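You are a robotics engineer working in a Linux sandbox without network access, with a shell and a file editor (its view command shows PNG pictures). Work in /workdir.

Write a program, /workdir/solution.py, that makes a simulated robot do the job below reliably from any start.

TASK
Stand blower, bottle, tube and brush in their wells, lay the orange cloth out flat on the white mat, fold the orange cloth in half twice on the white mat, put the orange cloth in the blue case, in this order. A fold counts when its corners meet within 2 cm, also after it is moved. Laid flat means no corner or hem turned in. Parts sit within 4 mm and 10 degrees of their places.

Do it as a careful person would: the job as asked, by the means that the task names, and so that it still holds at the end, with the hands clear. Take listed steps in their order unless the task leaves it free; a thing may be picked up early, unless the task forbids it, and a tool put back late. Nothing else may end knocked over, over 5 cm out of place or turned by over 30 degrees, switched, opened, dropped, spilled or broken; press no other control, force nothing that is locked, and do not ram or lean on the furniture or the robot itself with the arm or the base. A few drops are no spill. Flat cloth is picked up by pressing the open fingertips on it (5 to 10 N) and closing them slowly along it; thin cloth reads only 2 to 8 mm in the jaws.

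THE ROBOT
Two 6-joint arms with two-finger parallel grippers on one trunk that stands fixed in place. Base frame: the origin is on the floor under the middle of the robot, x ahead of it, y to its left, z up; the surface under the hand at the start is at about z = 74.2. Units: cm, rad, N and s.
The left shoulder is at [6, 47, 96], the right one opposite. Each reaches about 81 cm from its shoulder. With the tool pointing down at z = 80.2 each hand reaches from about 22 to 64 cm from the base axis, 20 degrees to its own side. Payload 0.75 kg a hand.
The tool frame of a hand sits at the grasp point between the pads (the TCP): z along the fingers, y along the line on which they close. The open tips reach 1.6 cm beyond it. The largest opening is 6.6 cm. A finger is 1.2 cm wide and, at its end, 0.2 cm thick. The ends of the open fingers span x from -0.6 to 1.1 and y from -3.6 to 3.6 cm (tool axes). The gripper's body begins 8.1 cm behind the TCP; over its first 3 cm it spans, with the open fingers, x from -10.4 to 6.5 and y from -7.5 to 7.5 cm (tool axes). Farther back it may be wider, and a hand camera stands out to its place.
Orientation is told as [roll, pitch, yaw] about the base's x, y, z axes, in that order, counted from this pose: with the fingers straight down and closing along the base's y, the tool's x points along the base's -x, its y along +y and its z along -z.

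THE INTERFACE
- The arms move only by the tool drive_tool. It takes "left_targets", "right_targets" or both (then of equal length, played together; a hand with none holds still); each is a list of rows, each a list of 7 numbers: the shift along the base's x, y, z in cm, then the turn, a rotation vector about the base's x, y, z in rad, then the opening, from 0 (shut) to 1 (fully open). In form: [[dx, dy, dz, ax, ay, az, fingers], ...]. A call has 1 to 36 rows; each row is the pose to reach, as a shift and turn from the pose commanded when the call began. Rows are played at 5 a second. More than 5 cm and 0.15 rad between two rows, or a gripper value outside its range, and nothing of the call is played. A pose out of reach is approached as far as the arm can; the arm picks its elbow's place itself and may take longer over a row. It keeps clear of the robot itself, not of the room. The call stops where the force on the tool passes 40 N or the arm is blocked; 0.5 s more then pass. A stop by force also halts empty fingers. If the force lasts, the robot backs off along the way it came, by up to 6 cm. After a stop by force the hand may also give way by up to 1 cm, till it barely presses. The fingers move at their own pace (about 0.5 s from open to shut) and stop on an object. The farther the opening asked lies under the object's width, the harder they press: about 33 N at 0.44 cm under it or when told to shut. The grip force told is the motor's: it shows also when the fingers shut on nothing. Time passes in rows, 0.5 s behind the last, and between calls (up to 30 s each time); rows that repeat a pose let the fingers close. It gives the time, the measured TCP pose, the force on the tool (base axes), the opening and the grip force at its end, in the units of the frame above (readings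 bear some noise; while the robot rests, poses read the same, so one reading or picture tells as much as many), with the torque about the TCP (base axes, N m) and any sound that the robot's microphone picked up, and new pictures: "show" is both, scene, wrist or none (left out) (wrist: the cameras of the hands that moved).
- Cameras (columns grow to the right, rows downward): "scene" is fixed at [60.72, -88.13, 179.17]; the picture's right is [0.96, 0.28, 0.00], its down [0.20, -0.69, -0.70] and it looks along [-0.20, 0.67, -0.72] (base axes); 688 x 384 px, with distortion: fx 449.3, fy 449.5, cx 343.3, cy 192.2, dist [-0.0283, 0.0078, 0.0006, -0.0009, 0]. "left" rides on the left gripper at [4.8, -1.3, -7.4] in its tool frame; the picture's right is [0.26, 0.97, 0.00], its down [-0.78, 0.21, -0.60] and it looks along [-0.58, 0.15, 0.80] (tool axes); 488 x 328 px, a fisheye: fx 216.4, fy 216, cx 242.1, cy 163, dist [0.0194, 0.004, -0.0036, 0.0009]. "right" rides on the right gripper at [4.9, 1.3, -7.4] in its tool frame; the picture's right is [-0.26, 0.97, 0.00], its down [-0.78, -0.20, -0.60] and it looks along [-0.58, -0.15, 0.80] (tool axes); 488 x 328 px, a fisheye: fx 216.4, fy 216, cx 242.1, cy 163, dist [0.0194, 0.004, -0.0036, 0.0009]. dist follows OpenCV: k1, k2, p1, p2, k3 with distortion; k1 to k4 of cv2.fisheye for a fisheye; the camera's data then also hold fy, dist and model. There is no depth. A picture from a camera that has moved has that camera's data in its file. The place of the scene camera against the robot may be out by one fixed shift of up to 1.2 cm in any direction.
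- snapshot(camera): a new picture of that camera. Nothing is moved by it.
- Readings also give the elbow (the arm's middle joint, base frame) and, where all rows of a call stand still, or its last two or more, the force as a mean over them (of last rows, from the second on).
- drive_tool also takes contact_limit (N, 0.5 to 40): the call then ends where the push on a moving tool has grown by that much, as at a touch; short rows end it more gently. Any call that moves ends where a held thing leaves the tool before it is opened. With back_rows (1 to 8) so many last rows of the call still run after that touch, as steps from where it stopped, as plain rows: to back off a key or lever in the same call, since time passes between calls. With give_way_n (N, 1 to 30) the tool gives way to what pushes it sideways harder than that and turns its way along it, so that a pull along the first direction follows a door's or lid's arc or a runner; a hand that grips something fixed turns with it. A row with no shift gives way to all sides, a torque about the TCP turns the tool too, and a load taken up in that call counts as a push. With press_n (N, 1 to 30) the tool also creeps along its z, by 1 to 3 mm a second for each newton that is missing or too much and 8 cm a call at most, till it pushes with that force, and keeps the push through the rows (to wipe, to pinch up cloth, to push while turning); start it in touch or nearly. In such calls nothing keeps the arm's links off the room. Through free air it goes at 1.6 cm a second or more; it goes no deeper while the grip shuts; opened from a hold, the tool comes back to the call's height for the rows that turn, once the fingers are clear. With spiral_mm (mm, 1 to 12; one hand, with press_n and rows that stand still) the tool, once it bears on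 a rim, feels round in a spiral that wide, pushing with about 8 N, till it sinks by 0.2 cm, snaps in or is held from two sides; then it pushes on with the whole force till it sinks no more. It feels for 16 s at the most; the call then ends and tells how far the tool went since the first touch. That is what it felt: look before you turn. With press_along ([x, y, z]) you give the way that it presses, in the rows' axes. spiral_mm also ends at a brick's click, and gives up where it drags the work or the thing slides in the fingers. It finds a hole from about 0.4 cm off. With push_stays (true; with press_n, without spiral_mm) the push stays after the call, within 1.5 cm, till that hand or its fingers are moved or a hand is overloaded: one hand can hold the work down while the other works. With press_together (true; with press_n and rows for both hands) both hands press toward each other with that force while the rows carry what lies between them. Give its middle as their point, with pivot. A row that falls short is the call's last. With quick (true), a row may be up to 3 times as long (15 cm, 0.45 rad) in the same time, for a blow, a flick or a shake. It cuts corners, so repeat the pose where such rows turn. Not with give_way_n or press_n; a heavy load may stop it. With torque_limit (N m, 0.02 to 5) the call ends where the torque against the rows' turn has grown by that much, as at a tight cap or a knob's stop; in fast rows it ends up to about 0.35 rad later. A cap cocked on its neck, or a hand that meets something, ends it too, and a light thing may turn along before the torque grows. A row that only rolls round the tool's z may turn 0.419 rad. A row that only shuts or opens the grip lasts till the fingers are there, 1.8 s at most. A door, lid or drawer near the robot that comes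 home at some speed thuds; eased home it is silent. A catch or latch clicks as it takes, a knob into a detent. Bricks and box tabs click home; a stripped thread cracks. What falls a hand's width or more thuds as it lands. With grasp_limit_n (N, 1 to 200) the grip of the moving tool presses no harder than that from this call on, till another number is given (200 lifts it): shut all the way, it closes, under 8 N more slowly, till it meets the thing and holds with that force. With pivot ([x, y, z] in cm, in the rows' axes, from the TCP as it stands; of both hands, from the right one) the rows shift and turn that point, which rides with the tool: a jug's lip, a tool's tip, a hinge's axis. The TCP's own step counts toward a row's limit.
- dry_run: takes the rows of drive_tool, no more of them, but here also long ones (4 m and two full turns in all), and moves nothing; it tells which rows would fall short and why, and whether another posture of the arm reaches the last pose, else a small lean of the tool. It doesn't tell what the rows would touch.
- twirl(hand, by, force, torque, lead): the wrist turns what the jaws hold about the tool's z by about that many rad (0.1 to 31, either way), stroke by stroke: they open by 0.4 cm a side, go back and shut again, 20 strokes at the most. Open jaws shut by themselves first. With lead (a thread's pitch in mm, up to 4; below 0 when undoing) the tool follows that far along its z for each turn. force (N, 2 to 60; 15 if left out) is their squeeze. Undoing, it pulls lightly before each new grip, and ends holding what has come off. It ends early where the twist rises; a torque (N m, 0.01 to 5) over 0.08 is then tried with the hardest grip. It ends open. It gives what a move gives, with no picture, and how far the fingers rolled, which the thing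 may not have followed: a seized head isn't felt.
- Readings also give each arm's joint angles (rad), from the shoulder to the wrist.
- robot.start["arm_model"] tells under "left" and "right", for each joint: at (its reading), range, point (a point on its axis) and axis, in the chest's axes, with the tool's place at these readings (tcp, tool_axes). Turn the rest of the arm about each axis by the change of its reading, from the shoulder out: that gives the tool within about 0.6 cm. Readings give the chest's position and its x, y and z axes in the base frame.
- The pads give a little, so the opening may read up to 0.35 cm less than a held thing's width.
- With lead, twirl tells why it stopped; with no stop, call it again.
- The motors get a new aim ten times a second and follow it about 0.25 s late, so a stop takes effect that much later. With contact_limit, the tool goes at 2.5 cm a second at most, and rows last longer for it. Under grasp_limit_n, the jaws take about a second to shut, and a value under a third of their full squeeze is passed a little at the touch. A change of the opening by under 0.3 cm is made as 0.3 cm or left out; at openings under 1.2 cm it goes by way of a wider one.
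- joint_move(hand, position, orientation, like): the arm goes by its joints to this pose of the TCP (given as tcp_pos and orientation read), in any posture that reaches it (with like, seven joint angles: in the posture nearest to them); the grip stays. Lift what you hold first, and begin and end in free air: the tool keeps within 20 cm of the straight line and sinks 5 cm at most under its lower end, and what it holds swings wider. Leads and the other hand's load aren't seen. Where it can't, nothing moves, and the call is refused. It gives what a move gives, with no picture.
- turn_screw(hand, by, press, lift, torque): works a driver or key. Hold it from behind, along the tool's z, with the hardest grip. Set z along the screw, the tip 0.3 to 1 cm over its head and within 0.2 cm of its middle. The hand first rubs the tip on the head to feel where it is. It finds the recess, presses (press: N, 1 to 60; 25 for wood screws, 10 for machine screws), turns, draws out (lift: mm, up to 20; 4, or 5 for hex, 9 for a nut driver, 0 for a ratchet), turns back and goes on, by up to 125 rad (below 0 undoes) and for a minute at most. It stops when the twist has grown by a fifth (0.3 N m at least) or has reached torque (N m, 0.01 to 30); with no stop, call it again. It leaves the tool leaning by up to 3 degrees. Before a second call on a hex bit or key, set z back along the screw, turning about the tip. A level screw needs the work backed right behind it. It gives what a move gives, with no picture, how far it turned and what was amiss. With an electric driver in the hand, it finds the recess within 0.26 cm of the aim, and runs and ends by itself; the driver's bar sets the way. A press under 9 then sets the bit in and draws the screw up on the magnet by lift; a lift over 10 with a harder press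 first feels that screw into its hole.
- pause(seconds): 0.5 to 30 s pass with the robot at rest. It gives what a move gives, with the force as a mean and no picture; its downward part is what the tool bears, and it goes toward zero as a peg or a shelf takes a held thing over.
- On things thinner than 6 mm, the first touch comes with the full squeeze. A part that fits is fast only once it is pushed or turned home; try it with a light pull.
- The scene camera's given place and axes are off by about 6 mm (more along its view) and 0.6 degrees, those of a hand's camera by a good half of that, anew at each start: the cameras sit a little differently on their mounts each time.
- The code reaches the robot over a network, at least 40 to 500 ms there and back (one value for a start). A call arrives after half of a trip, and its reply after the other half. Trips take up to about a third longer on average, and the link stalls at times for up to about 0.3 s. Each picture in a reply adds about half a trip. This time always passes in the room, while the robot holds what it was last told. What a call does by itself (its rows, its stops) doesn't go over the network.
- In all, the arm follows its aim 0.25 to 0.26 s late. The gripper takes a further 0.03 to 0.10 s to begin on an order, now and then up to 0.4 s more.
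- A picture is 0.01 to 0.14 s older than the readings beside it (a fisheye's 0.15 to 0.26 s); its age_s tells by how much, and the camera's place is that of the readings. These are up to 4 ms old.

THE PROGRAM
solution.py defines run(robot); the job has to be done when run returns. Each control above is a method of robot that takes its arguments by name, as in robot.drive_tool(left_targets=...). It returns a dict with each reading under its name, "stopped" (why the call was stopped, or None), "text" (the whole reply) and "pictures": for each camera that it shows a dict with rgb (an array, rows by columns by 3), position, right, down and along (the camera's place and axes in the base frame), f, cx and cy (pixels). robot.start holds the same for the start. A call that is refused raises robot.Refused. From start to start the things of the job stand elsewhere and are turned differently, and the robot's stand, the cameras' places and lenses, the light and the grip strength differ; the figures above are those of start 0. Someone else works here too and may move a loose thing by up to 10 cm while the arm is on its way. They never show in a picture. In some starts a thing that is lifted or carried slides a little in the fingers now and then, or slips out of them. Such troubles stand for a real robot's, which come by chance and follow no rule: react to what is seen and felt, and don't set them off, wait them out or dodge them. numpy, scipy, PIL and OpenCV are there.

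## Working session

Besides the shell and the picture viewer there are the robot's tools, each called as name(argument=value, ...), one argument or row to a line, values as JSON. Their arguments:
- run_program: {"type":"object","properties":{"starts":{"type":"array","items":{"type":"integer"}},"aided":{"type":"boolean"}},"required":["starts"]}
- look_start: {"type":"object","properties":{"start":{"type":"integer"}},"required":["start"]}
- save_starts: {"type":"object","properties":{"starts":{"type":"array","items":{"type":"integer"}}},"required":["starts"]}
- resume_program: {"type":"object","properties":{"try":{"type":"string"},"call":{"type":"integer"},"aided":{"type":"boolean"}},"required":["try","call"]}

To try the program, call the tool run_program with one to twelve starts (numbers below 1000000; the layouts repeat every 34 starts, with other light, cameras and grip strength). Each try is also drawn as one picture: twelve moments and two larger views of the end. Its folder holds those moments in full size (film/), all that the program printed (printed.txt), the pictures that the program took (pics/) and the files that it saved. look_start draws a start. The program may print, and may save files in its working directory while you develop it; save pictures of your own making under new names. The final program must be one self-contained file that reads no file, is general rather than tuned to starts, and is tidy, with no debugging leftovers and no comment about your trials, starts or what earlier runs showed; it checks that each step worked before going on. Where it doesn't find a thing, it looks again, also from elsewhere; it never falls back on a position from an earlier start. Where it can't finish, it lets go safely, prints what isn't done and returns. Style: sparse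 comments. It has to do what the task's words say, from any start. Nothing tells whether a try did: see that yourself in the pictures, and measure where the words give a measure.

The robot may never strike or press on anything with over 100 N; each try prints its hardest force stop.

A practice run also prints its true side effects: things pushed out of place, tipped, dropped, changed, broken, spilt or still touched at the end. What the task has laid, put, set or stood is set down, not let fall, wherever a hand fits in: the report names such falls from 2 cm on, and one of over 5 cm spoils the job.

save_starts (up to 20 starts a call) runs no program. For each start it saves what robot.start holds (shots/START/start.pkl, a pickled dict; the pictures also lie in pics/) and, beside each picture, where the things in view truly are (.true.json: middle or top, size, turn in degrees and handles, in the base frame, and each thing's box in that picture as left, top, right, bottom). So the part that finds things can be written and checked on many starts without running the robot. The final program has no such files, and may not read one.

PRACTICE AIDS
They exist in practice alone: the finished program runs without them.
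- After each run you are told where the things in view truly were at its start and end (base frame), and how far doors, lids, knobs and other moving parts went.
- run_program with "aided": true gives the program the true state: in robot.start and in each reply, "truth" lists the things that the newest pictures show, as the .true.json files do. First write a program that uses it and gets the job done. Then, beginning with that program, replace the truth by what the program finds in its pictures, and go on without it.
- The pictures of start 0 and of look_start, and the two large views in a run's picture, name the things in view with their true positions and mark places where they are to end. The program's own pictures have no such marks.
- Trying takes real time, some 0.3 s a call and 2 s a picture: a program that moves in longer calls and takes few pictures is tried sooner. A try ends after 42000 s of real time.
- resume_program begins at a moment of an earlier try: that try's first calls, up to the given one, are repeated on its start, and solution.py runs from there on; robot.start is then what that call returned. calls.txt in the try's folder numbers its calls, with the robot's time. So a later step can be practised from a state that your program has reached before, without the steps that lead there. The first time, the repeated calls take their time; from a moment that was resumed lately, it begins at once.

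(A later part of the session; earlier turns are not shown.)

```bash
cd /workdir && grep -n "press_along" e6*.py e7*.py e80.py | cut -c1-330 | head -20; echo; cat e79.py | tail -22 | cut -c1-400; sed -n '/def lead/,/^class Rig/p' src/a_core.py; sed -n '/def take_turn/,/def viewpoint/p;/def room/,/^    def [a-q]/p' src/d_items.py | head -50; grep -n "def attitude" -A6 src/a_core.py
```

```text
e79.py:8:    c.follow({a:[a.radial_hand(at_height(p,a.tip[2])) for p in P[1:]] for a,P in path.items()},press_n=press,press_along=[0,0,-1]); tell(c,'turned')
e79.py:44:            c.follow({L:[L.radial_hand(L.tip+[x,0,0]) for x in np.linspace(.5,6.5,10)]},press_n=4,press_along=[0,0,-1]); c.lift_off(G); c.cloth_at=c.mat.point(4,-3); o=c.see_cloth(32); log('CALL',c.ncalls,o.quad())

    H=(cc(c)[2:]-L.tip)@L.pose[1]; log('TRY held',H.ravel(),norm(H[0]-H[1]))
    if only: return
    paths={}; S=np.linspace(0,1,26)[1:]; fa=unit(fl-fr)
    for (a,h),p,q,f in zip(G.items(),(nl,nr),(fl,fr),(fl_ or deep,flap)):
        first=a.tip; last=q+((first-p)@across)*fa-(f+short)*way+low*UP
        D=norm(last-first); pts=[first+s*(last-first)+min(apex-1.5,1.3*s*D,slope*(1-s)*D)*UP for s in S]
        paths[a]=[a.hand(p,h.closing,h.lean) for p in pts]
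    c.follow({a:p[:14] for a,p in paths.items()}); tell(c,'top'); near(c,'top',L); c.follow({a:p[14:] for a,p in paths.items()}); tell(c,'down'); near(c,'down',L)
    T={a:at_height(a.tip,MAT_Z+sz) for a in G}
    c.follow({a:[trail(a,T[a],g,opening*s,way) for s in np.linspace(0,1,6)[1:]] for a,g in G.items()},dict.fromkeys(G,opening/6.6),grasp_limit_n=200); tell(c,'open'); near(c,'open',L)
    c.follow({a:[trail(a,T[a]+x*way+min(x,1)*UP,g,opening,way) for x in np.linspace(0,sweep,6)[1:]] for a,g in G.items()}); near(c,'swept',L)
    c.lift_off(G); tell(c,'FOLDED'); c.cloth_at=(fl+fr)/2-7*way
    o=c.see_cloth(27); SNAPS.extend([draw_note(NOTES[-1],k,210,12,o) for k in (0,)]); sheet(SNAPS,'sheet.png',6); log('  sides',o.sides(),*o.dents(),o.area)
def run(robot):
    e=Exp(robot,'/workdir/runs/116_start87/packed'); V.update(popq()); log('SEEN 0 VARIANT',V)
    def body(c):
        if V.pop('turn',0):
            c.outline=o=Outline([c.look(a) for a in c.arms],c.mat.point(-3,-3)); L=c.left; p=o.centre+[9,0,0]; G={L:Grip(p,bearing(p-L.shoulder)+np.pi/2,0.)}; c.can_take(L,G[L]); c.wary=False; c.hover(G); c.touch_down(G,4)
            c.follow({L:[L.radial_hand(L.tip+[x,0,0]) for x in np.linspace(.5,6.5,10)]},press_n=4,press_along=[0,0,-1]); c.lift_off(G); c.cloth_at=c.mat.point(4,-3); o=c.see_cloth(32); log('CALL',c.ncalls,o.quad())
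        else: c.outline=o=Outline([c.look(a) for a in c.arms],c.mat.point(4,-3))
        efold(c,o,**V)
    record(e.c,robot,body)
    def lead(self, q, play):
        """How far the joints must be told past q to get there against sag and friction."""
        _, _, points, _ = self.forward(q)
        arm = norm((0.45 * points[2] + 0.55 * points[5] - self.shoulder)[:2])
        return q + self.FRICTION * play - np.array([0, 0.0006 * arm, 0, 0, 0, 0])

    def sweep(self, start, end, shares):
        """Poses on the way between two, swung about the shoulder and with the wrist kept off its stop."""
        ends = []
        for p, R in (start, end):
            yaw = bearing(p - self.shoulder)
            R = rot(-UP * yaw) @ R
            lean = unit(np.cross(R[:, 2], UP)) * np.arccos(np.clip(-R[2, 2], -1, 1))
            ends.append(np.r_[yaw, norm((p - self.shoulder)[:2]), p[2], lean, rotvec(rot(-lean) @ R @ TOOL_DOWN)[2]])
        change = ends[1] - ends[0]
        if abs(wrap(change[-1])) < 0.6:
            change[-1] = wrap(change[-1])
        return [(at_height(self.shoulder + x[1] * heading(x[0]), x[2]), rot(UP * x[0]) @ rot(x[3:6]) @ attitude(x[6]))
                for x in ends[0] + np.outer(shares, change)]

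    def passes(self, start, end):
        return self.reaches(*self.sweep(start, end, np.linspace(0.1, 0.9, 9)))

    def rows(self, poses, grips, pace=1):
        """Rows of drive_tool that take the true tool through these poses, with the joints and their play at the end."""
        q, play = self.q, self.play
        p0, R0 = self.nominal(self.lead(q, play))
        rows, last = [], np.zeros(6)
        for (p, R), grip in zip(poses, grips):
            ahead = self.inverse(p, R, q, slack=True)
            if ahead is None:
                raise OutOfReach(f"the {self.name} hand cannot reach {np.round(p)}")
            play = np.clip(play + (ahead - q) / np.maximum(0.15 * self.FRICTION, 0.001), -1, 1)
            q = ahead
            p, R = self.nominal(self.lead(q, play))
            step = np.r_[p - p0, rotvec(R @ R0.T)] - last
            last = last + step / max(1, norm(step[:3]) / (4.9 * pace), norm(step[3:]) / (0.145 * pace))
            rows.append([*map(float, last), float(grip)])
        return rows, q, play


class Rig:
    def take_turn(self, arm):
        other = self.left if arm is self.right else self.right
        if norm(other.pose[0] - self.home(other)[0]) > 3:
            self.park(other)

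    def rise(self, arm, z=89.0):
        if (height := z - arm.pose[0][2]) > 0.5:
            self.go(arm, arm.raised(arm.pose, height))

    def viewpoint(self, arm, target, height, swing=0.0, back=0.25, dip=0.42):
    def room(self, pose):
        """How far the hand's body keeps from the table, the case, the walls and the robot's stand."""
        corners = pose[0] + HAND_CORNERS @ pose[1].T
        x, y = self.mat.local(corners).T
        below = np.where(self.case.gap(corners) < 5, Case.RIM - 1.5, TABLE_Z) if self.case else Case.RIM
        stand = np.maximum(corners[:, 0] - STAND_X, corners[:, 2] - STAND_Z)
        return min(FAR_WALL - x.max(), SIDE_WALL - y.max(), np.min(corners[:, 2] - below), stand.min())

    def obstacles(self, but=None):
76:def attitude(yaw, tilt=0.0, roll=0.0):
77-    """Fingers down, swung by tilt towards the bearing yaw, then rolled about their own axis."""
78-    return rot(UP * yaw) @ rot([0, -tilt, 0]) @ rot(UP * roll) @ TOOL_DOWN
79-
80-
81-def sample(image, uv):
82-    uv = np.asarray(uv, np.float32)
```

```bash
cd /workdir && head -10 e79.py | cut -c1-400; cat t26.py; cat t24.py | head -30; cat steps.py; cat show.sh; sed -n '/^def record/,/^def overlay/p' dev.py; sed -n '/^def pairs/,/^def seen/p' dev.py; nproc; free -g | head -2; df -h . | tail -1
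```

```text
def turn(c,o,angle=-np.pi/2,r=11,press=4,grow=1.0,goal=(-3,-3),off=5,n=24):
    nr,fr,fl,nl=o.quad(); m=(nr+fr+fl+nl)/4; v=unit(fl+nl-fr-nr); u=np.cross(v,UP); G=c.mat.point(*goal)
    path={a:[m+s*(G-m)+rot(s*angle*UP)@(a.side*(r+s*grow)*v-np.sign(angle)*a.side*off*u) for s in np.linspace(0,1,n)] for a in c.arms}
    grips={a:Grip(P[0],bearing(P[0]-a.shoulder)+np.pi/2,0.0) for a,P in path.items()}
    assert all(c.can_take(a,g) for a,g in grips.items())
    log('gap',min(arms_gap({a:a.radial_hand(path[a][i]) for a in grips}) for i in range(n)))
    c.hover(grips); c.touch_down(grips,press)
    c.follow({a:[a.radial_hand(at_height(p,a.tip[2])) for p in P[1:]] for a,P in path.items()},press_n=press,press_along=[0,0,-1]); tell(c,'turned')
    c.lift_off(grips); c.cloth_at=G
def under(point,b,pitch,w,roll=0):
from lib import *
exec(open('e83.py').read())
c=restore(Job,None,'runs/116_start87/packed'); L,R=c.arms
for p in ([41,8],[41,4],[41,-2],[41,-8],[35,4],[35,-4],[35,-10],[47,0]):
  for pitch in (.8,.9):
    out=[]
    for b in (0,.2,.4,.6,1.3,1.57):
        P=under(np.r_[p,74.2],b,pitch,3.5); q=R.inverse(*P)
        out.append(f'{b}:'+('--' if q is None else '%.1f/%.1f/%.1f'%(q[3],q[4],q[5])))
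    print(p,pitch,*out)
from lib import *
exec(open('e79.py').read())
c=restore(Job,None,'runs/116_start87/packed'); L,R=c.arms
nr=np.array([32.8,-5.3,74.2]); across=np.array([0,1.,0]); way=np.array([1.,0,0])
for lean in (.5,.6,.66,.7):
    g=Grip(nr+2*across+.85*way,np.pi,3.7,1.85*way,lean*across,-.06); print(lean,c.can_take(R,g),c.room(g.pose),R.inverse(*g.pose))
for lean in (.6,.8,.95):
  rp=R.hand(nr+3.1*across+2.7*way+5.5*UP,np.pi,lean*across); print(lean,R.inverse(*rp))
  for b in (0,-.35,-.55):
    print('  ',b,[[round(arms_gap({L:under(nr+s*across+2.2*way+.3*UP,b,.8,5,r),R:rp}),1) for r in (-.5,0,.5)] for s in (5.5,6.5,8)], c.room(under(nr+7*across+2.2*way+.3*UP,b,.8,5,0)))
import sys,glob,re
for d in sorted(sum([glob.glob(f'runs/{a}*') for a in sys.argv[1:]],[])):
    out=[];last=''
    for l in open(d+'/log.txt'):
        if l.startswith('SEEN') and 'area' in l:
            m=re.match(r'SEEN (\d+) \S+ area (\d+) \w+ (?:\(([\d.]+))?',l); last=f"{m[1]}:{m[2]}"+(f"/{m[3][1:]}" if m[3] else '')
        elif l.startswith('STEP'): out.append(last+{'spread_once':'S','smooth':'m','first_fold':' F1','crease':' Cr','second_fold':' F2','stow':' ST'}.get(l.split()[1],' '+l.split()[1]))
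        elif l.startswith('LOST'): out[-1]+='!'+re.sub(r'.*(slipped|not come|reach|where it|stayed).*',r'\1',l.strip())[:8]
        elif re.match(r'  (FOLDED|STOWED)',l): out[-1]+='='+(re.search(r'max ([\d.]+)',l) or '??')[1]
        elif l.startswith(('STOP','DONE','FAILED')): out.append('['+l.strip()[:40]+']')
    print(d[5:],' '.join(out))
#!/bin/bash
cd /workdir; f=""
python3 -c "
from PIL import Image; Image.new('RGB',(8,8)).save('v/a.png')"
for r in "$@"; do d=$(ls -d runs/${r}*|head -1); echo == $d; grep -vE "^SEEN [1-9]|^SEEN 0 [0-9]|closing|pinched mid|STEP|shape|true mid|^ *[~^]+$" $d/log.txt | grep -E "${G:-.}" | sed -E 's/ own .*//; s/ top [0-9.]* .*$//' | cut -c1-190; [ -f $d/sheet.png ] && f="$f $d/sheet.png"; done
[ -n "$f" ] && python3 mont.py 1 ${S:-1} $f
def record(cls,robot,body):
    c=cls(robot) if isinstance(cls,type) else cls; c0=Rig.look; shots=[]
    def look(self,arm):
        v=c0(self,arm); v.truth=self.reading.get('truth'); v.t=self.reading['t']; shots.append(v); return v
    Rig.look=look
    call0=Rig.call; n=[0]
    def call(self,tool,**k):
        r=call0(self,tool,**k); n[0]+=1
        m=truth(self,'mat')
        if m and self.mat is not None and hasattr(self,'calibrated') and not hasattr(self,'off'): self.off=self.mat.centre-m['top']
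        if r.get('stopped') and 'contact_limit' not in k: log('STOP',n[0],r['stopped'])
        return r
    Rig.call=call; Rig.ncalls=n
    f0=Rig.follow
    def follow(self,paths,*a,**k):
        if len(getattr(self,'packed',[]))==4:
            B=self.obstacles(); who=[f.name for f in traceback.extract_stack()[-5:-1]]
            if self.right in paths:
                g=min((norm((p+HAND_BALLS[:,:3]@R.T)[:,None]-B[:,:3])-HAND_BALLS[:,3:]-B[:,3]).min() for p,R in paths[self.right])
                if g<2: log('NEAR items',float(g),*who)
            N=len(next(iter(paths.values()))); P={a:paths.get(a,[a.pose]*N) for a in self.arms}
            g=min(arms_gap({a:P[a][i] for a in P}) for i in range(N))
            if g<.5: log('NEAR arms',float(g),*who)
        return f0(self,paths,*a,**k)
    Rig.follow=follow
    try: body(c)
    except Exception as ex:
        log('FAILED',c.reading['t'],traceback.format_exc()[-600:]); print('FAILED',repr(ex))
    dump(shots,'shots')
def overlay(v,it,f,axis=UP,h=None,size=380):
def pairs(c):
    if not truth(c,'cloth'): return None
    o=np.array(truth(c,'cloth')['own_corners']); return np.array([norm(o[i]-o[j]) for i,j in ((0,1),(1,2),(2,3),(3,0),(0,2),(1,3))])
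def seen(c,h=37):
2
               total        used        free      shared  buff/cache   available
Mem:               3           0           3           0           0           3
/dev/vda        252G  6.9G   75G   9% /
```

```bash
cd /workdir && cat runs/238_start87/printed.txt | cut -c1-260 | head -30; ls runs/238_start87; grep -h "CALL" runs/209_start87/*.txt | head -3; cat runs/209_start87/log.txt 2>/dev/null | cut -c1-250 | head -20; cat runs/229_start87/log.txt | cut -c1-250 | head -30
```

```text
calls.txt
film
film.png
log.txt
note00.pkl
pics
printed.txt
sheet.png
shots.pkl
solution.py
CALL [13] [[32.84 -5.26 74.2 ]
SEEN 0 VARIANT {'turn': 1}
  down [ 0.14 -0.02  0.11 74.56  6.  ]
SEEN 0 618.3 area 421 True (0.5, 75.2) 0:0.68 1:0.76 2:0.80*1 3:0.82*3
CALL [13] [[32.84 -5.26 74.2 ]
 [62.41 -6.49 74.2 ]
 [62.36  7.8  74.2 ]
 [32.84  8.78 74.2 ]]
FAILED 618.3 Traceback (most recent call last):
  File "solution.py", line 2402, in record
    try: body(c)
         ~~~~^^^
  File "solution.py", line 2738, in body
    efold(c,o,**V)
    ~~~~~^^^^^^^^^
  File "solution.py", line 2706, in efold
    wr=flap+1; g=Grip(nr+ins*across+(flap-wr/2)*way,B+np.pi,wr,wr/2*way,lean*across,-.06); assert c.can_take(R,g)
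                                                                                                  ~~~~~~~~~~^^^^^
AssertionError

SEEN 0 VARIANT {'err': [-0.4, 0.4]}
  down [-0.07  0.21 -3.74 74.75  9.2 ]
  at 0     0:(18.1 2.0 0.1) 1:(18.3 1.6 0.2) 2:(-11.2 2.7 1.0) 3:(-11.0 3.1 0.3) max 29.5 [5.47, 0.34] R (-9.3 -9.0 0.6) L (-9.8 4.1 18.0) top 75.4 [51.6, -19.5]
  before   0:(18.1 2.0 0.1) 1:(18.3 1.6 0.2) 2:(-11.3 2.4 1.0) 3:(-10.9 3.2 0.3) max 29.6 [5.47, 0.32] R (-9.0 -8.9 3.6) L (-11.4 -6.4 6.5) top 78.4 [51.6, -19.5]
NEAR arms 0.26 body efold go move
  in       0:(18.1 2.0 0.1) 1:(18.3 1.6 0.2) 2:(-11.4 2.2 0.8) 3:(-11.1 2.9 0.2) max 29.7 [5.47, 0.32] R (-8.5 -9.2 3.6) L (-7.4 -8.9 2.3) top 78.4 [51.6, -19.5]
  mid      0:(18.1 2.0 0.1) 1:(18.3 1.6 0.2) 2:(-10.6 2.7 2.2) 3:(-10.6 3.4 1.1) max 29.0 [5.47, 0.32] R (-9.4 -8.7 2.5) L (-7.6 -2.6 2.1) top 77.3 [51.6, -19.5]
  in seen [-10.34   3.1 ]
  back     0:(10.9 5.0 0.1) 1:(11.0 4.8 0.3) 2:(-15.4 4.8 4.8) 3:(-15.8 5.5 4.1) max 27.1 [0.26, 0.32] R (-15.3 -7.1 2.8) L (-15.5 3.4 2.8) top 79.0 [51.6, -19.5]
TRY held [ 0.27  0.12 -2.37  1.22 -0.28 -2.09] 1.07 10.16
  top_     0:(10.9 5.0 0.1) 1:(11.0 4.8 0.2) 2:(-2.5 5.0 9.7) 3:(-2.8 5.7 9.0) max 16.5 [0.26, 0.32] R (-2.6 -6.4 8.0) L (-2.7 3.5 7.7) top 83.9 [51.6, -19.5]
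  seen [11.14  4.86] [11.59 -9.35]
  down_    0:(10.9 5.0 0.1) 1:(11.0 4.8 0.2) 2:(7.8 4.4 4.2) 3:(7.5 5.1 3.5) max 5.2 [0.26, 0.32] R (8.5 -6.9 2.0) L (7.7 2.9 2.3) top 78.4 [51.6, -19.5]
  open     0:(10.9 5.0 0.1) 1:(11.0 4.8 0.2) 2:(10.8 4.2 2.4) 3:(9.8 4.7 2.9) max 3.0 [3.49, 3.49] R (9.7 -7.4 1.1) L (9.2 3.1 1.3) top 77.1 [51.6, -19.5]
  FOLDED   0:(10.9 5.0 0.1) 1:(11.0 4.8 0.2) 2:(11.3 4.5 0.4) 3:(10.7 5.0 1.1) max 1.0 [3.49, 3.49] R (13.0 -7.4 8.4) L (12.0 3.1 7.7) top 76.2 [51.6, -19.5]
SEEN 0 664.1 area 212 True (0.26, 76.2) 0:0.75 1:0.88 2:0.79*0 3:0.88
  sides [14.66 14.66 14.71 14.31] [0.21 0.38 0.32 0.27] 0.19 212.17
```

```bash
cd /workdir && cat ed.py && cat > /tmp/p1.py <<'EOF'
from ed import *
sub('src/a_core.py','''    def reach(self, pose):
''','''    def on_lower_finger(self, point, yaw, pitch, opening, roll=0.0):
        """A pose tilted towards the bearing yaw, with one finger over the other and the lower one's tip at this point."""
        R = attitude(yaw, pitch, self.side * (roll - np.pi / 2))
        return point - R @ (TIP - [0, self.side * opening / 2, 0]), R

    def on_rear_finger(self, point, closing, lean, opening, way):
        """As hand, for the tip of the finger that is the hindmost along this way."""
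        tip = point + opening / 2 * way
        for _ in range(3):
            R = self.hand(tip, closing, lean)[1]
            tip = point + opening / 2 * R[:, 1] * np.sign(R[:, 1] @ way)
        return tip - R @ TIP, R

    def reach(self, pose):
''')
sub('src/e_outline.py','([13.2, 28, 13.2, 28], [15.9, 31, 15.9, 31])','([13.2, 13.2, 28, 28], [15.9, 15.9, 31, 31])')
sub('src/e_outline.py','sides, (corners, along) = self.sides(), self.dents()','sides, (corners, along) = np.sort(self.sides()), self.dents()')
sub('src/e_outline.py','''    def sides(self):
''','''    def corners(self):
        """As quad, but told by the outline close to each corner."""
        quad, corners = self.quad(), []
        for corner, *neighbours in zip(quad, np.roll(quad, 1, 0), np.roll(quad, -1, 0)):
            near = self.points[norm(self.points - corner) < 3.5] - corner
            corners.append(corner + sum(np.percentile(near @ way, 80) * way for way in unit(corner - np.array(neighbours))))
        return np.array(corners)

    def sides(self):
''')
sub('src/e_outline.py','''    def dents(self):
''','''    def long_bearing(self):
        """The bearing of the long sides, between ahead to the right and back to the left."""
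        return (self.yaw() + np.pi / 2 * (np.argmax(self.sides()) % 2) + np.pi / 4) % np.pi - np.pi / 4

    def dents(self):
''')
sub('src/f_cloth.py','''    def hover(self, grips):
        """Brings the hands over their grips and sees whether the cloth is still there."""
        if len(grips) == 1:
            self.take_turn(*grips)
        goals = {arm: arm.raised(grip.pose, 10) for arm, grip in grips.items()}
        ways = [arm.sweep(arm.pose, goal, np.linspace(0.1, 0.9, 9)) for arm, goal in goals.items()]
        if len(grips) == 2 and min(arms_gap(dict(zip(goals, poses))) for poses in zip(*ways)) < 1.5:
            self.park(*grips)
''','''    def hover(self, grips, helper=()):
        """Brings the hands over their grips, and a helping hand over its pose, and sees whether the cloth is still there."""
        if not all(grip.pose or self.can_take(arm, grip) for arm, grip in grips.items()):
            raise OutOfReach("the cloth is out of reach")
        goals = {arm: arm.raised(pose, 10) for arm, pose in [(arm, grip.pose) for arm, grip in grips.items()] + [*dict(helper).items()]}
        if len(goals) == 1:
            self.take_turn(*goals)
        ways = [arm.sweep(arm.pose, goal, np.linspace(0.1, 0.9, 9)) for arm, goal in goals.items()]
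        if len(goals) == 2 and min(arms_gap(dict(zip(goals, poses))) for poses in zip(*ways)) < 1.5:
            self.park(*goals)
''')
sub('src/f_cloth.py','''for arm, goal in goals.items()}, dict.fromkeys(grips, 1.0), step=3)''','''for arm, goal in goals.items()}, dict.fromkeys(goals, 1.0), step=3)''')
s=open('src/g_fold.py').read()
head=s[:s.index('    def take_edge')]
head=head.replace('''        if not all(self.can_take(arm, grip) for arm, grip in grips.items()):
            raise OutOfReach("the cloth's sides are out of reach")
''','').replace('''        if not all(self.can_take(arm, grip) for arm, grip in grips.items()):
            raise OutOfReach("the fold is out of reach")
        log("  gap", arms_gap({arm: grip.pose for arm, grip in grips.items()}))  #D
''','').replace('''folding the cloth and putting it away

class Folder(Spreader):''','''folding the cloth and putting it away

class Folded:
    """Places on a folded cloth, told from its near right corner: to the left, ahead and up."""

    def __init__(self, outline):
        self.near_right, self.far_right, self.far_left, self.near_left = outline.corners()
        self.across = unit(self.near_left - self.near_right)
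        self.way = np.cross(self.across, UP)
        self.yaw = bearing(self.way)

    def point(self, left, ahead, z=0.0):
        return self.near_right + left * self.across + ahead * self.way + z * UP


class Folder(Spreader):''').replace('''        tell(self, "on fold"); snap(self, "on fold")  #D
''','').replace('''tell(self, "creased"); snap(self, "creased")''','tell(self, "HALF")')
open('src/g_fold.py','w').write(head+'''    def folding_place(self):
        """Where both hands reach the near end of the half, and the right one keeps clear of the wells."""
        return np.array([48.5, max(self.mat.centre[1] - 4, 2.0), MAT_Z])

    def fingertips(self, tracks):
        """Grips for shut fingers that can follow these tracks on the table without turning, or None."""
        grips = {}
        for arm, track in tracks.items():
            farthest = max(track, key=lambda point: norm(point - arm.shoulder))
            along = arm.radial_hand(farthest)[1][:, 2]
            grips[arm] = Grip(track[0], bearing(farthest - arm.shoulder) + np.pi / 2, 0.0, lean=unit(at_height(along, 0.0)) * np.arccos(-along[2]))
            if not (self.can_take(arm, grips[arm]) and arm.reaches(*[(grips[arm].pose[0] + point - track[0], grips[arm].pose[1]) for point in track])):
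                return None
        return grips

    def shove(self, tracks):
        """Draws the cloth over the table under pressed fingertips, which moves all its layers alike."""
        grips = self.fingertips(tracks)
        if not grips:
            raise OutOfReach("the cloth is out of reach")
        self.hover(grips)
        self.touch_down(grips, 4)
        self.bear_down({arm: [(point - track[0], 0.0) for point in [*track[1:], track[-1]]] for arm, track in tracks.items()}, 4)
        tell(self, "shoved")  #D
        self.lift_off(grips)

    def turn(self, outline):
        """Turns the half till its fold lies along the right side."""
        axis = heading(outline.long_bearing())
        turn, aside = -(bearing(axis) + 0.08) * UP, np.cross(axis, UP)
        for y, (radius, lead) in itertools.product((0, 2, 4, 6), ((11, 5), (9.5, 3.5))):
            self.cloth_at = np.array([max(self.mat.centre[0] - 10, 41), max(self.mat.centre[1] - 4, 3) + y, MAT_Z])
            tracks = {arm: [outline.centre + share * (self.cloth_at - outline.centre)
                            + arm.side * rot(share * turn) @ ((radius + share) * axis - np.sign(turn[2]) * lead * aside)
                            for share in np.linspace(0, 1, 20)] for arm in self.arms}
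            if self.fingertips(tracks):
                break
        self.shove(tracks)

    def slide(self, outline):
        half, shift = Folded(outline), self.folding_place() - outline.centre
        lead = shift / max(abs(shift @ half.way) / 8, abs(shift @ half.across) / 5)
        self.cloth_at = self.folding_place()
        self.shove({self.left: outline.centre + lead + np.linspace(0 * shift, shift, min(int(norm(shift) / 0.6) + 3, 30))})

    def corner_near(self, arm, point, outward, within):
        """The cloth's outermost corner about this point, as a hand at work sees it."""
        view, grid = self.look(arm), Grid(point, within, 0.08)
        cloth = grid.xy[ndimage.binary_opening(is_orange(grid.draw(view, view.colours(), MAT_Z + 0.2)), iterations=2)]
        if not len(cloth):
            raise Lost("the cloth's corner is not in sight")
        reach = cloth @ outward[:2]
        return at_height(cloth[reach > reach.max() - 0.3].mean(0), MAT_Z) + 0.2 * outward

    def shut_from_above(self, arm, pose_for, opening):
        """Shuts the hand while the lower finger keeps its place; pose_for gives a pose for its height and the opening."""
        poses = [pose_for(0.8 - 0.5 * share, share * opening) for share in np.linspace(1, 0, 7)[1:]]
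        self.follow({arm: poses}, {arm: 0.0}, rest=3, grasp_limit_n=200)

    def take_end(self, half):
        """The right hand lifts the closed corner of the near end. There the left one gets a finger under both layers
        and runs it along to the loose corners."""
        def under(along, depth, z=0.3, opening=5.5, askew=0.0):
            return left.on_lower_finger(half.point(along, depth, z), half.yaw - 0.35 - 0.25 * askew, 0.8 + 0.05 * askew, opening, 0.7 * askew)

        left, right = self.arms
        grip = Grip(half.point(1.4, 0.8), half.yaw + np.pi, 3.6, 1.8 * half.way, 0.6 * half.across, -0.06)
        self.hover({right: grip}, {left: under(16, 0, 4)})
        self.pinch({right: grip}, press=5, squeeze=200, within=0.45)
        tell(self, "pinched")  #D
        high, low = (right.hand(at_height(right.tip, MAT_Z) + shift, grip.closing, grip.lean)
                     for shift in (4.4 * UP + 0.8 * half.across + 0.3 * half.way, 2.2 * UP))
        self.move({right: [high], left: [under(3.5, -2, 5, askew=1)]}, {left: 5.5 / FULL_OPEN}, step=1.5)
        near(self, "before", left)  #D
        self.go(left, under(2.5, -0.5, 1.0, askew=1), under(2.0, 2.8, askew=1), step=0.8)
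        near(self, "in", left)  #D
        self.go(left, under(6.0, 2.3, askew=0.7), step=0.8)
        self.move({right: [low], left: [under(norm(half.near_left - half.near_right) - 5.5, 1.9)]}, step=0.6, rest=2)
        tell(self, "mid")  #D
        along = (self.corner_near(left, half.near_left, unit(half.across - half.way), 4) - half.near_right) @ half.across - 1.7
        self.go(left, under(along, 1.9), step=0.6)
        self.shut_from_above(left, lambda z, opening: under(along, 1.9, z, opening), 5.5)
        tell(self, "shut"); near(self, "shut", left); log("  along", along)  #D

    def second_fold(self, outline):
        """The near end is drawn back till both hands reach the far one, and is laid on that."""
        def carry(places, **options):
            self.draw({arm: [(middle + arm.side * span / 2 * line, grip.closing) for middle, line in places] for arm, grip in grips.items()},
                      leans={arm: grip.lean for arm, grip in grips.items()}, **options)

        half, (way, across, _) = Folded(outline), self.mat.R.T
        self.take_end(half)
        span, first = (self.left.tip - self.right.tip) @ half.across, at_height((self.left.tip + self.right.tip) / 2, MAT_Z)
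        grips = {arm: Grip(arm.tip, self.mat.yaw + (1 - arm.side) * np.pi / 2, 3.5, lean=-0.5 * arm.side * across) for arm in self.arms}
        drag = 2 * across - max(half.far_left[0] - 56.4, 2) * way
        self.move({arm: [arm.hand(middle + arm.side * span / 2 * across + 3 * UP, grip.closing, grip.lean) for middle in (first, first + drag)]
                   for arm, grip in grips.items()}, step=1.5)
        tell(self, "back"); held_log(self); near(self, "back", self.left); near(self, "back", self.right)  #D
        carry([(first + drag + run * way + z * UP, across) for run, z in ((5, 7.5), (9, 8.5), (13, 8))], step=1.2)
        tell(self, "top_")  #D
        far_left, far_right = (self.corner_near(arm, corner + drag - 1.2 * way, unit(way + arm.side * across), 5)
                               for arm, corner in zip(self.arms, (half.far_left, half.far_right)))
        log("  seen", self.mat.local(far_left), self.mat.local(far_right))  #D
        across = unit(far_left - far_right)
        way = np.cross(across, UP)
        last, line = far_left - (1.8 + span / 2) * across - 3.5 * way, across - 0.4 / span * way
        self.cloth_at = last - 3.5 * way
        carry([(last - 0.4 * way + 3.3 * UP, line), (last + 1.7 * UP, line)], step=1.0)
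        tell(self, "down_")  #D
        self.shed(grips, {arm: last + arm.side * span / 2 * line + 1.7 * UP for arm in grips}, way, 3)
        tell(self, "FOLDED")  #D
        self.misses = 0

    def shed(self, grips, points, way, sweep):
        """The front finger opens and lets the held hem fall forward, then the rear one slides out over it."""
        def paths(stages):
            return {arm: [arm.on_rear_finger(points[arm] + run * way + 0.65 * min(run, 1) * UP, grip.closing, grip.lean, share * grip.width, way)
                          for run, share in stages] for arm, grip in grips.items()}

        shares = np.linspace(0.2, 1, 5)
        self.follow(paths([(0, share) for share in shares]), {arm: grip.width / FULL_OPEN for arm, grip in grips.items()}, grasp_limit_n=200)
        self.follow(paths([(share * sweep, 1) for share in shares]))
        self.lift_off(grips)

    def in_case(self, outline):
        return np.abs(self.case.local(outline.points)[:, :2]).max() < Case.HALF

    def take_spine(self, quarter):
        """The left hand holds the cloth down while the right one works a finger in under the second fold."""
        def under(along, depth, z, opening=4.0):
            return right.on_lower_finger(quarter.point(along, depth, z), quarter.yaw + 0.2, 0.85, opening)

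        left, right = self.arms
        pin = {left: Grip(quarter.point(8, 10), quarter.yaw + np.pi / 4, 0.0, lean=-0.5 * quarter.across)}
        track = np.array([(1, -0.4), (11, 1.2), (7.3, 2.2)])
        self.hover(pin, {right: under(*track[0], 4)})
        self.touch_down(pin, 5)
        self.go(right, under(*track[0], 2.5), grip=4.0 / FULL_OPEN)
        self.go(right, under(*track[0], 0.5), step=1)
        self.land([right], 2)
        near(self, "down", right)  #D
        for start, end in zip(track, track[1:]):
            z = right.tip[2] + 2.0 * right.slope - MAT_Z
            places = np.linspace(start, end, int(norm(end - start) / 0.6) + 2)[1:]
            self.follow({right: [under(*place, z) for place in places]}, press_n=2, press_along=[0, 0, -1])
            tell(self, "slid"); near(self, "slid", right)  #D
        self.shut_from_above(right, lambda z, opening: under(*track[-1], z, opening), 4.0)
        tell(self, "spine"); near(self, "shut", right)  #D
        whole = right.opening > 0.33
        if not whole:
            self.go(right, under(*track[-1], 0.4, 3.0), grip=3.0 / FULL_OPEN, step=0.4)
            self.go(right, under(track[-1, 0], -2, 0.6, 3.0), under(track[-1, 0], -3, 6, 3.0), step=0.8)
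        self.lift_off(pin)
        self.park(left)
        if not whole:
            self.misses += 1
            raise Lost("a layer has stayed on the mat")

    def stow(self, outline):
        """The cloth is drawn round by its fold, like a trailer, and in over the case's wall."""
        def tow(places, step):
            poses = [arm.on_lower_finger(self.case.point(x, y, Case.FLOOR + z), self.case.yaw + yaw, pitch, 0.0) for x, y, z, yaw, pitch in places]
            if self.go(arm, *poses, step=step) or arm.opening < 0.04:
                raise Lost("the cloth has slipped")

        arm = self.right
        self.take_spine(Folded(outline))
        rough = Case.guess(self.scene(), self.mat)
        log("  case off", rough and rough.place - self.case.place)  #D
        if rough and norm(rough.centre - self.case.centre) > 2:
            self.place_case(rough)
        x, y = self.case.local(arm.tip)[:2]
        tow([(x - 4, y - 1, 2, 0.5, 0.6), (0.9 * x - 5.5, y - 5, 3, 1.0, 0.3), (0.5 * x - 5, y - 11, 4, 1.5, 0.2), (-1, 15, 7.5, np.pi / 2, 0.2)], 1.2)
        tell(self, "turned"); wide(self, "turned", arm)  #D
        self.cloth_at = self.case.point(0, 0, Case.FLOOR)
        tow([(0, y, z, np.pi / 2, 0) for y, z in ((6, 7.5), (2, 5.5), (-3, 3), (-5, 1))], 1.1)
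        tell(self, "in")  #D
        last = self.case.point(0, -5, Case.FLOOR + 1)
        self.shed({arm: Grip(last, self.case.yaw - np.pi / 2, 3.0)}, {arm: last}, -self.case.R[:, 1], 2)
        tell(self, "STOWED")  #D
''')
sub('src/h_job.py','''            return (self.second_fold, 2) if self.creased else (self.crease, 1)
''','''            if not self.creased:
                return self.crease, 1
            if abs(outline.long_bearing() + 0.04) > 0.18:
                return self.turn, 1
            if norm(outline.centre - self.folding_place()) > 2.2:
                return self.slide, 1
            return self.second_fold, 2
''')
EOF
python3 /tmp/p1.py 2>&1 || (cp /tmp/p1.py . && python3 p1.py); sed -n '/^def near/,/^def staged/p;/^def wide/,/^def snap/p;/^def sheet/,/^def log/p;/^def note/,/^def snap/p' dev.py | head -60; grep -n "SNAPS *=" dev.py
```

```text
def sub(f,a,b,n=1):
    f='/workdir/'+f; s=open(f).read(); assert s.count(a)==n,(f,a,s.count(a)); open(f,'w').write(s.replace(a,b))
def cut(f,a,b,new):
    f='/workdir/'+f; s=open(f).read(); i=s.index(a); j=s.index(b,i) if b else len(s); open(f,'w').write(s[:i]+new+s[j:])
def sheet(ims,name,cols=3,scale=1):
    ims=[np.nan_to_num(i).clip(0,255).astype(np.uint8) for i in ims]
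    ims=[cv2.cvtColor(i,8) if i.ndim==2 else i for i in ims]
    H=max(i.shape[0] for i in ims); W=max(i.shape[1] for i in ims)
    ims=[cv2.copyMakeBorder(i,0,H-i.shape[0],0,W-i.shape[1],0) for i in ims]
    while len(ims)%cols: ims.append(ims[0]*0)
    im=np.vstack([np.hstack(ims[i:i+cols]) for i in range(0,len(ims),cols)])
    if scale!=1: im=cv2.resize(im,None,fx=scale,fy=scale,interpolation=cv2.INTER_AREA if scale<1 else cv2.INTER_CUBIC)
    cv2.imwrite(name,im[:,:,::-1])
def log(*a):
def note(c,o):
    t=truth(c,'cloth'); own=np.array(t['own_corners'])+getattr(c,'off',0) if t else None
    NOTES.append(dict(views=o.views,centre=o.centre,own=own,t=c.reading['t'],open=t and t['lies_open'],top=t and t['top_z'],mat=c.mat))
    dump(NOTES[-1],'note%02d'%(len(NOTES)-1))
    log('SEEN',len(NOTES)-1,c.reading['t'],'area',round(o.area),o.whole,t and (t['lies_open'],t['top_z']),
        ' '.join(f"{i}:{v.score:.2f}"+('*%d'%norm(own-v.point).argmin() if t and norm(own-v.point).min()<1.2 else '') for i,v in enumerate(o.vertices)))
def draw_note(n,k=0,size=420,half=27,o=None,label=''):
    o=o or Outline(n['views'],n['centre']); g=Grid(o.centre,half,2*half/size); v=o.views[k]
    im=np.nan_to_num(g.draw(v,v.rgb.astype(np.float32),MAT_Z+.1)).clip(0,255).astype(np.uint8)[::-1,::-1].copy()
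    px=lambda p: tuple(int(x) for x in (size-g.cell(p))[::-1])
    for p in o.points[::3]: cv2.circle(im,px(p),0,(0,0,255),-1)
    for i,x in enumerate(o.vertices):
        cv2.putText(im,f'{i}:{x.score:.1f}',tuple(np.add(px(x.point+2.2*x.outward),(-14,4)).tolist()),0,.42,(0,0,160),1)
    if n['own'] is not None:
        for i,p in enumerate(n['own']): cv2.circle(im,px(p),5,(0,255,255),1)
    cv2.putText(im,f"{label} {n['open']}",(4,16),0,.55,(255,0,255),2)
    return im
SNAPS=[]
def snap(c,tag,*arms):
def wide(c,tag,arm,n=6):
    im=c.look(arm).rgb[0:250,90:400]; im=cv2.resize(im,(260,210),interpolation=cv2.INTER_AREA); cv2.putText(im,tag,(3,14),0,.45,(0,0,255),1); SNAPS.append(im); sheet(SNAPS,'sheet.png',n,1)
def snap(c,tag,*arms):
def near(c,tag,a):
    v=c.look(a); x=145 if a.side>0 else 120
    im=cv2.resize(v.rgb[20:198,x:x+221][::-1,::-1],(260,210),interpolation=cv2.INTER_CUBIC); im=(255*(im/255.)**.7).astype(np.uint8); im=cv2.addWeighted(im,1.8,cv2.GaussianBlur(im,(0,0),6),-.8,0)
    cv2.putText(im,f'{a.name[0]} {tag} {v.opening}',(3,204),0,.45,(0,0,255),1); SNAPS.append(im); sheet(SNAPS,'sheet.png',6,1)
def staged(c,G,press,sq,marks=(.65,.35,0),rows=3,arms=None):
215:SNAPS=[]
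```

```bash
cd /workdir && cat >> dev.py <<'EOF'
def held_log(c):
    if not truth(c,'cloth'): return
    L=c.left; o=cc(c); o=o[np.argsort(norm(o-L.tip))[:2]]; H=(o-L.tip)@L.pose[1]; log('  HELD',H.ravel(),'apart',norm(H[0]-H[1]),L.opening)
EOF
./build.sh full.py && cat > t30.py <<'EOF'
import lib
from lib import *
for n in ('tell','near','wide','held_log','rel','snap'): setattr(lib,n,lambda *a,**k:None)
lib.log=lambda *a:None
class Fake(Outline):
    def __init__(s,m,yaw,a,b):
        s.centre=np.r_[m,MAT_Z]; s.Q=s.centre+np.array([[-a,-b,0],[a,-b,0],[a,b,0],[-a,b,0]])/2@rot(UP*yaw).T
    def quad(s): return s.Q
    corners=quad
    def moved_in(s,v): return False
def mock(mx,my):
    c=restore(Job,None,'runs/116_start87/packed'); d=np.r_[mx,my,0]-at_height(c.mat.centre,0.)
    c.mat.centre=c.mat.centre+d; c.case.place[:2]+=d[:2]; c.stats={}
    def setq(a,q):
        j=np.array(c.reading[a.name+'_joint angles']); j[JOINTS]=q; c.reading[a.name+'_joint angles']=j
    def follow(paths,grips=None,rest=1,**k):
        who=[f.name for f in traceback.extract_stack()[-6:-1] if f.name not in('move','go','trace','draw','<module>')][-1]
        for i in range(len(next(iter(paths.values())))):
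            for a,p in paths.items():
                q0=a.q; q=a.rows([p[i]],[0])[1]; setq(a,q)
                st=dict(miss=-norm(a.pose[0]-p[i][0]),jump=-np.abs(q-q0).max(),q4=q[4],room=c.room(a.pose),items=hand_gap(a.pose,3,c.obstacles()),reach=EASY_REACH-a.reach(a.pose),roll=3.14-abs(q[5]))
                for n,v in st.items(): c.stats[n]=min(c.stats.get(n,(99,)),(round(float(v),2),a.name[0]+'.'+who))
            c.stats['arms']=min(c.stats.get('arms',(99,)),(round(float(arms_gap({a:a.pose for a in c.arms})),1),who))
    c.follow=follow; c.call=lambda *a,**k:{'stopped':None}; c.look=lambda a:None; c.land=lambda *a:None; c.scene=lambda:None
    def bear(rows,*a,**k): follow({a:[(a.pose[0]+s,a.pose[1]) for s,_ in r] for a,r in rows.items()})
    c.bear_down=bear; c.corner_near=lambda a,p,*x:p
    c.reading['left_opening']=c.reading['right_opening']=.5
    return c
Case.guess=staticmethod(lambda *a:None)
if __name__=='__main__':
  for mx,my in ((38.5,1),(38.5,11),(43.5,1),(43.5,6),(48.5,1),(53.5,1)):
    c=mock(mx,my); print('MAT',mx,my,c.case.centre)
    def do(f,o):
        c.park(*c.arms); c.cloth_views(o.centre,32,.37)
        c.stats={}; c.outline=o
        try: f(o); print('  ',f.__name__,c.cloth_at[:2].round(1),*[f'{k}={v[0]}({v[1]})' for k,v in c.stats.items()])
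        except Trouble as e: print('  ',f.__name__,'FAIL',e,traceback.format_exc()[-700:-300])
    do(c.turn,Fake(c.mat.point(c.hem_line()+7.3,3.2)[:2],0,14.6,29.6))
    do(c.slide,Fake(c.cloth_at[:2],0,29.6,14.6))
    do(c.second_fold,Fake(c.cloth_at[:2],-.03,29.6,14.6))
    do(c.stow,Fake(c.cloth_at[:2],0,14.6,14.6))
EOF
python3 t30.py
```

```text
MAT 38.5 1 [ 37.32 -27.72   0.  ]
   turn [41.  3.] miss=-0.01(r.bear) jump=-0.14(l.hover) q4=0.19(l.touch_down) room=0.53(r.bear) items=6.45(l.bear) reach=-0.0(r.lift_off) roll=2.23(l.hover) arms=2.3(bear)
   slide [48.5  2. ] miss=-0.01(l.bear) jump=-0.15(l.hover) q4=0.35(l.touch_down) room=3.36(l.bear) items=8.75(l.bear) reach=1.12(l.bear) roll=2.18(r.park) arms=16.5(park)
   second_fold [48.   3.5] miss=-0.01(l.second_fold) jump=-0.75(l.second_fold) q4=0.14(l.second_fold) room=-1.52(l.shut_from_above) items=2.64(r.shed) reach=-0.0(l.lift_off) roll=1.36(r.bear) arms=0.1(take_end)
   stow [ 37.3 -27.7] miss=-0.01(l.lift_off) jump=-0.18(r.hover) q4=0.51(r.tow) room=1.42(r.take_spine) items=5.9(r.tow) reach=0.71(l.park) roll=0.29(r.lift_off) arms=4.8(take_spine)
MAT 38.5 11 [ 37.32 -27.72   0.  ]
   turn [41.  7.] miss=-0.01(r.bear) jump=-0.12(l.bear) q4=0.18(l.touch_down) room=-1.63(r.bear) items=7.42(l.bear) reach=0.25(r.lift_off) roll=1.96(l.hover) arms=3.6(lift_off)
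   slide [48.5  7. ] miss=-0.01(l.bear) jump=-0.13(l.hover) q4=0.67(l.touch_down) room=3.63(l.bear) items=9.0(l.bear) reach=0.33(l.lift_off) roll=2.11(l.hover) arms=16.5(park)
   second_fold [48.   8.5] miss=-0.01(l.lift_off) jump=-0.84(l.second_fold) q4=-1.06(l.lift_off) room=-1.52(l.shut_from_above) items=3.59(r.shed) reach=0.02(r.carry) roll=1.23(l.second_fold) arms=0.2(take_end)Traceback (most recent call last):
  File "/workdir/t30.py", line 41, in <module>
    do(c.stow,Fake(c.cloth_at[:2],0,14.6,14.6))
    ~~^^^^^^^^^^^^^^^^^^^^^^^^^^^^^^^^^^^^^^^^^
  File "/workdir/t30.py", line 34, in do
    c.park(*c.arms); c.cloth_views(o.centre,32,.37)
    ~~~~~~^^^^^^^^^
  File "/workdir/lib.py", line 689, in park
    self.move({arm: [arm.raised(arm.pose, 92 - arm.pose[0][2]), self.home(arm)] for arm in arms}, step=3.5)
    ~~~~~~~~~^^^^^^^^^^^^^^^^^^^^^^^^^^^^^^^^^^^^^^^^^^^^^^^^^^^^^^^^^^^^^^^^^^^^^^^^^^^^^^^^^^^^^^^^^^^^^^
  File "/workdir/lib.py", line 634, in move
    return self.follow(paths, grips, rest, **options)
           ~~~~~~~~~~~^^^^^^^^^^^^^^^^^^^^^^^^^^^^^^^
  File "/workdir/t30.py", line 20, in follow
    q0=a.q; q=a.rows([p[i]],[0])[1]; setq(a,q)
              ~~~~~~^^^^^^^^^^^^
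  File "/workdir/lib.py", line 560, in rows
    raise OutOfReach(f"the {self.name} hand cannot reach {np.round(p)}")
lib.OutOfReach: the left hand cannot reach [39. 32. 99.]
```

```bash
cd /workdir && grep -n "HAND_CORNERS =" -A2 src/*.py; grep -n "STAND_X" src/a_core.py src/d_items.py | head -3; sed -n '/^class Case/,/def gap/p' src/c_things.py | head -40; python3 - <<'EOF'
from t30 import *
c=mock(43.5,6); L,R=c.arms
for w in (5.5,3,0):
    p=L.on_lower_finger(np.array([35.6,7.6,74.5+.5*(1-w/5.5)]),-.35,.8,w); C=p[0]+HAND_CORNERS@p[1].T; print(w,C.round(1).tolist(),c.room(p))
EOF
```

```text
src/d_items.py:6:HAND_CORNERS = np.array([*itertools.product((-10.4, 6.5), (-7.5, 7.5), (-8.1, -12, -16, -20)), (7.5, 0, -6.5)])
src/d_items.py-7-
src/d_items.py-8-
src/a_core.py:14:STAND_X, STAND_Z = 18.0, 83.4  # the front edge of the plate that carries the arms
src/d_items.py:140:        stand = np.maximum(corners[:, 0] - STAND_X, corners[:, 2] - STAND_Z)
class Case:
    """The case, in axes whose origin is the middle of its big compartment and whose x points to the wells."""

    FLOOR, FOAM, RIM = 74.4, 76.63, 77.0
    DEPTH = FOAM - FLOOR
    HALF, END = 11.2, 17.7
    WELLS = {"blower": (14.6, 8.04, 2.32), "bottle": (14.6, 1.86, 1.82), "tube": (14.6, -3.63, 1.33), "brush": (14.6, -8.62, 0.93)}

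    def __init__(self, x, y, yaw, rise=0.0):
        self.place, self.yaw = np.array([x, y, yaw, rise]), yaw
        self.centre, self.R = np.array([x, y, rise]), rot(UP * yaw)

    def point(self, x, y, z):
        return self.centre + self.R @ np.array([x, y, z], float)

    def local(self, points):
        return (np.asarray(points) - self.centre) @ self.R

    def well(self, item):
        return self.point(*self.WELLS[item.name][:2], self.FLOOR)

    def gap(self, points):
5.5 [[22.3, 1.1, 77.9], [19.7, 2.1, 80.6], [17.0, 3.1, 83.4], [14.3, 4.0, 86.1], [32.1, -2.5, 88.6], [29.5, -1.5, 91.3], [26.8, -0.5, 94.1], [24.1, 0.5, 96.9], [28.1, 17.0, 77.9], [25.5, 17.9, 80.6], [22.8, 18.9, 83.4], [20.1, 19.9, 86.1], [37.9, 13.4, 88.6], [35.3, 14.4, 91.3], [32.6, 15.3, 94.1], [29.9, 16.3, 96.9], [34.4, 15.7, 82.1]] -0.04540334726262074
3 [[21.5, 1.4, 77.2], [18.9, 2.4, 79.9], [16.2, 3.3, 82.7], [13.5, 4.3, 85.5], [31.3, -2.2, 87.9], [28.7, -1.2, 90.7], [26.0, -0.2, 93.4], [23.3, 0.7, 96.2], [27.3, 17.3, 77.2], [24.6, 18.2, 79.9], [22.0, 19.2, 82.7], [19.3, 20.2, 85.5], [37.1, 13.7, 87.9], [34.5, 14.7, 90.7], [31.8, 15.6, 93.4], [29.1, 16.6, 96.2], [33.6, 16.0, 81.4]] -0.7148257336142905
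0 [[20.5, 1.8, 76.4], [17.9, 2.7, 79.1], [15.2, 3.7, 81.9], [12.5, 4.7, 84.7], [30.3, -1.8, 87.1], [27.7, -0.9, 89.9], [25.0, 0.1, 92.6], [22.3, 1.1, 95.4], [26.3, 17.6, 76.4], [23.7, 18.6, 79.1], [21.0, 19.6, 81.9], [18.3, 20.6, 84.7], [36.1, 14.1, 87.1], [33.5, 15.0, 89.9], [30.8, 16.0, 92.6], [28.1, 17.0, 95.4], [32.6, 16.4, 80.6]] -1.5181325972363169
```

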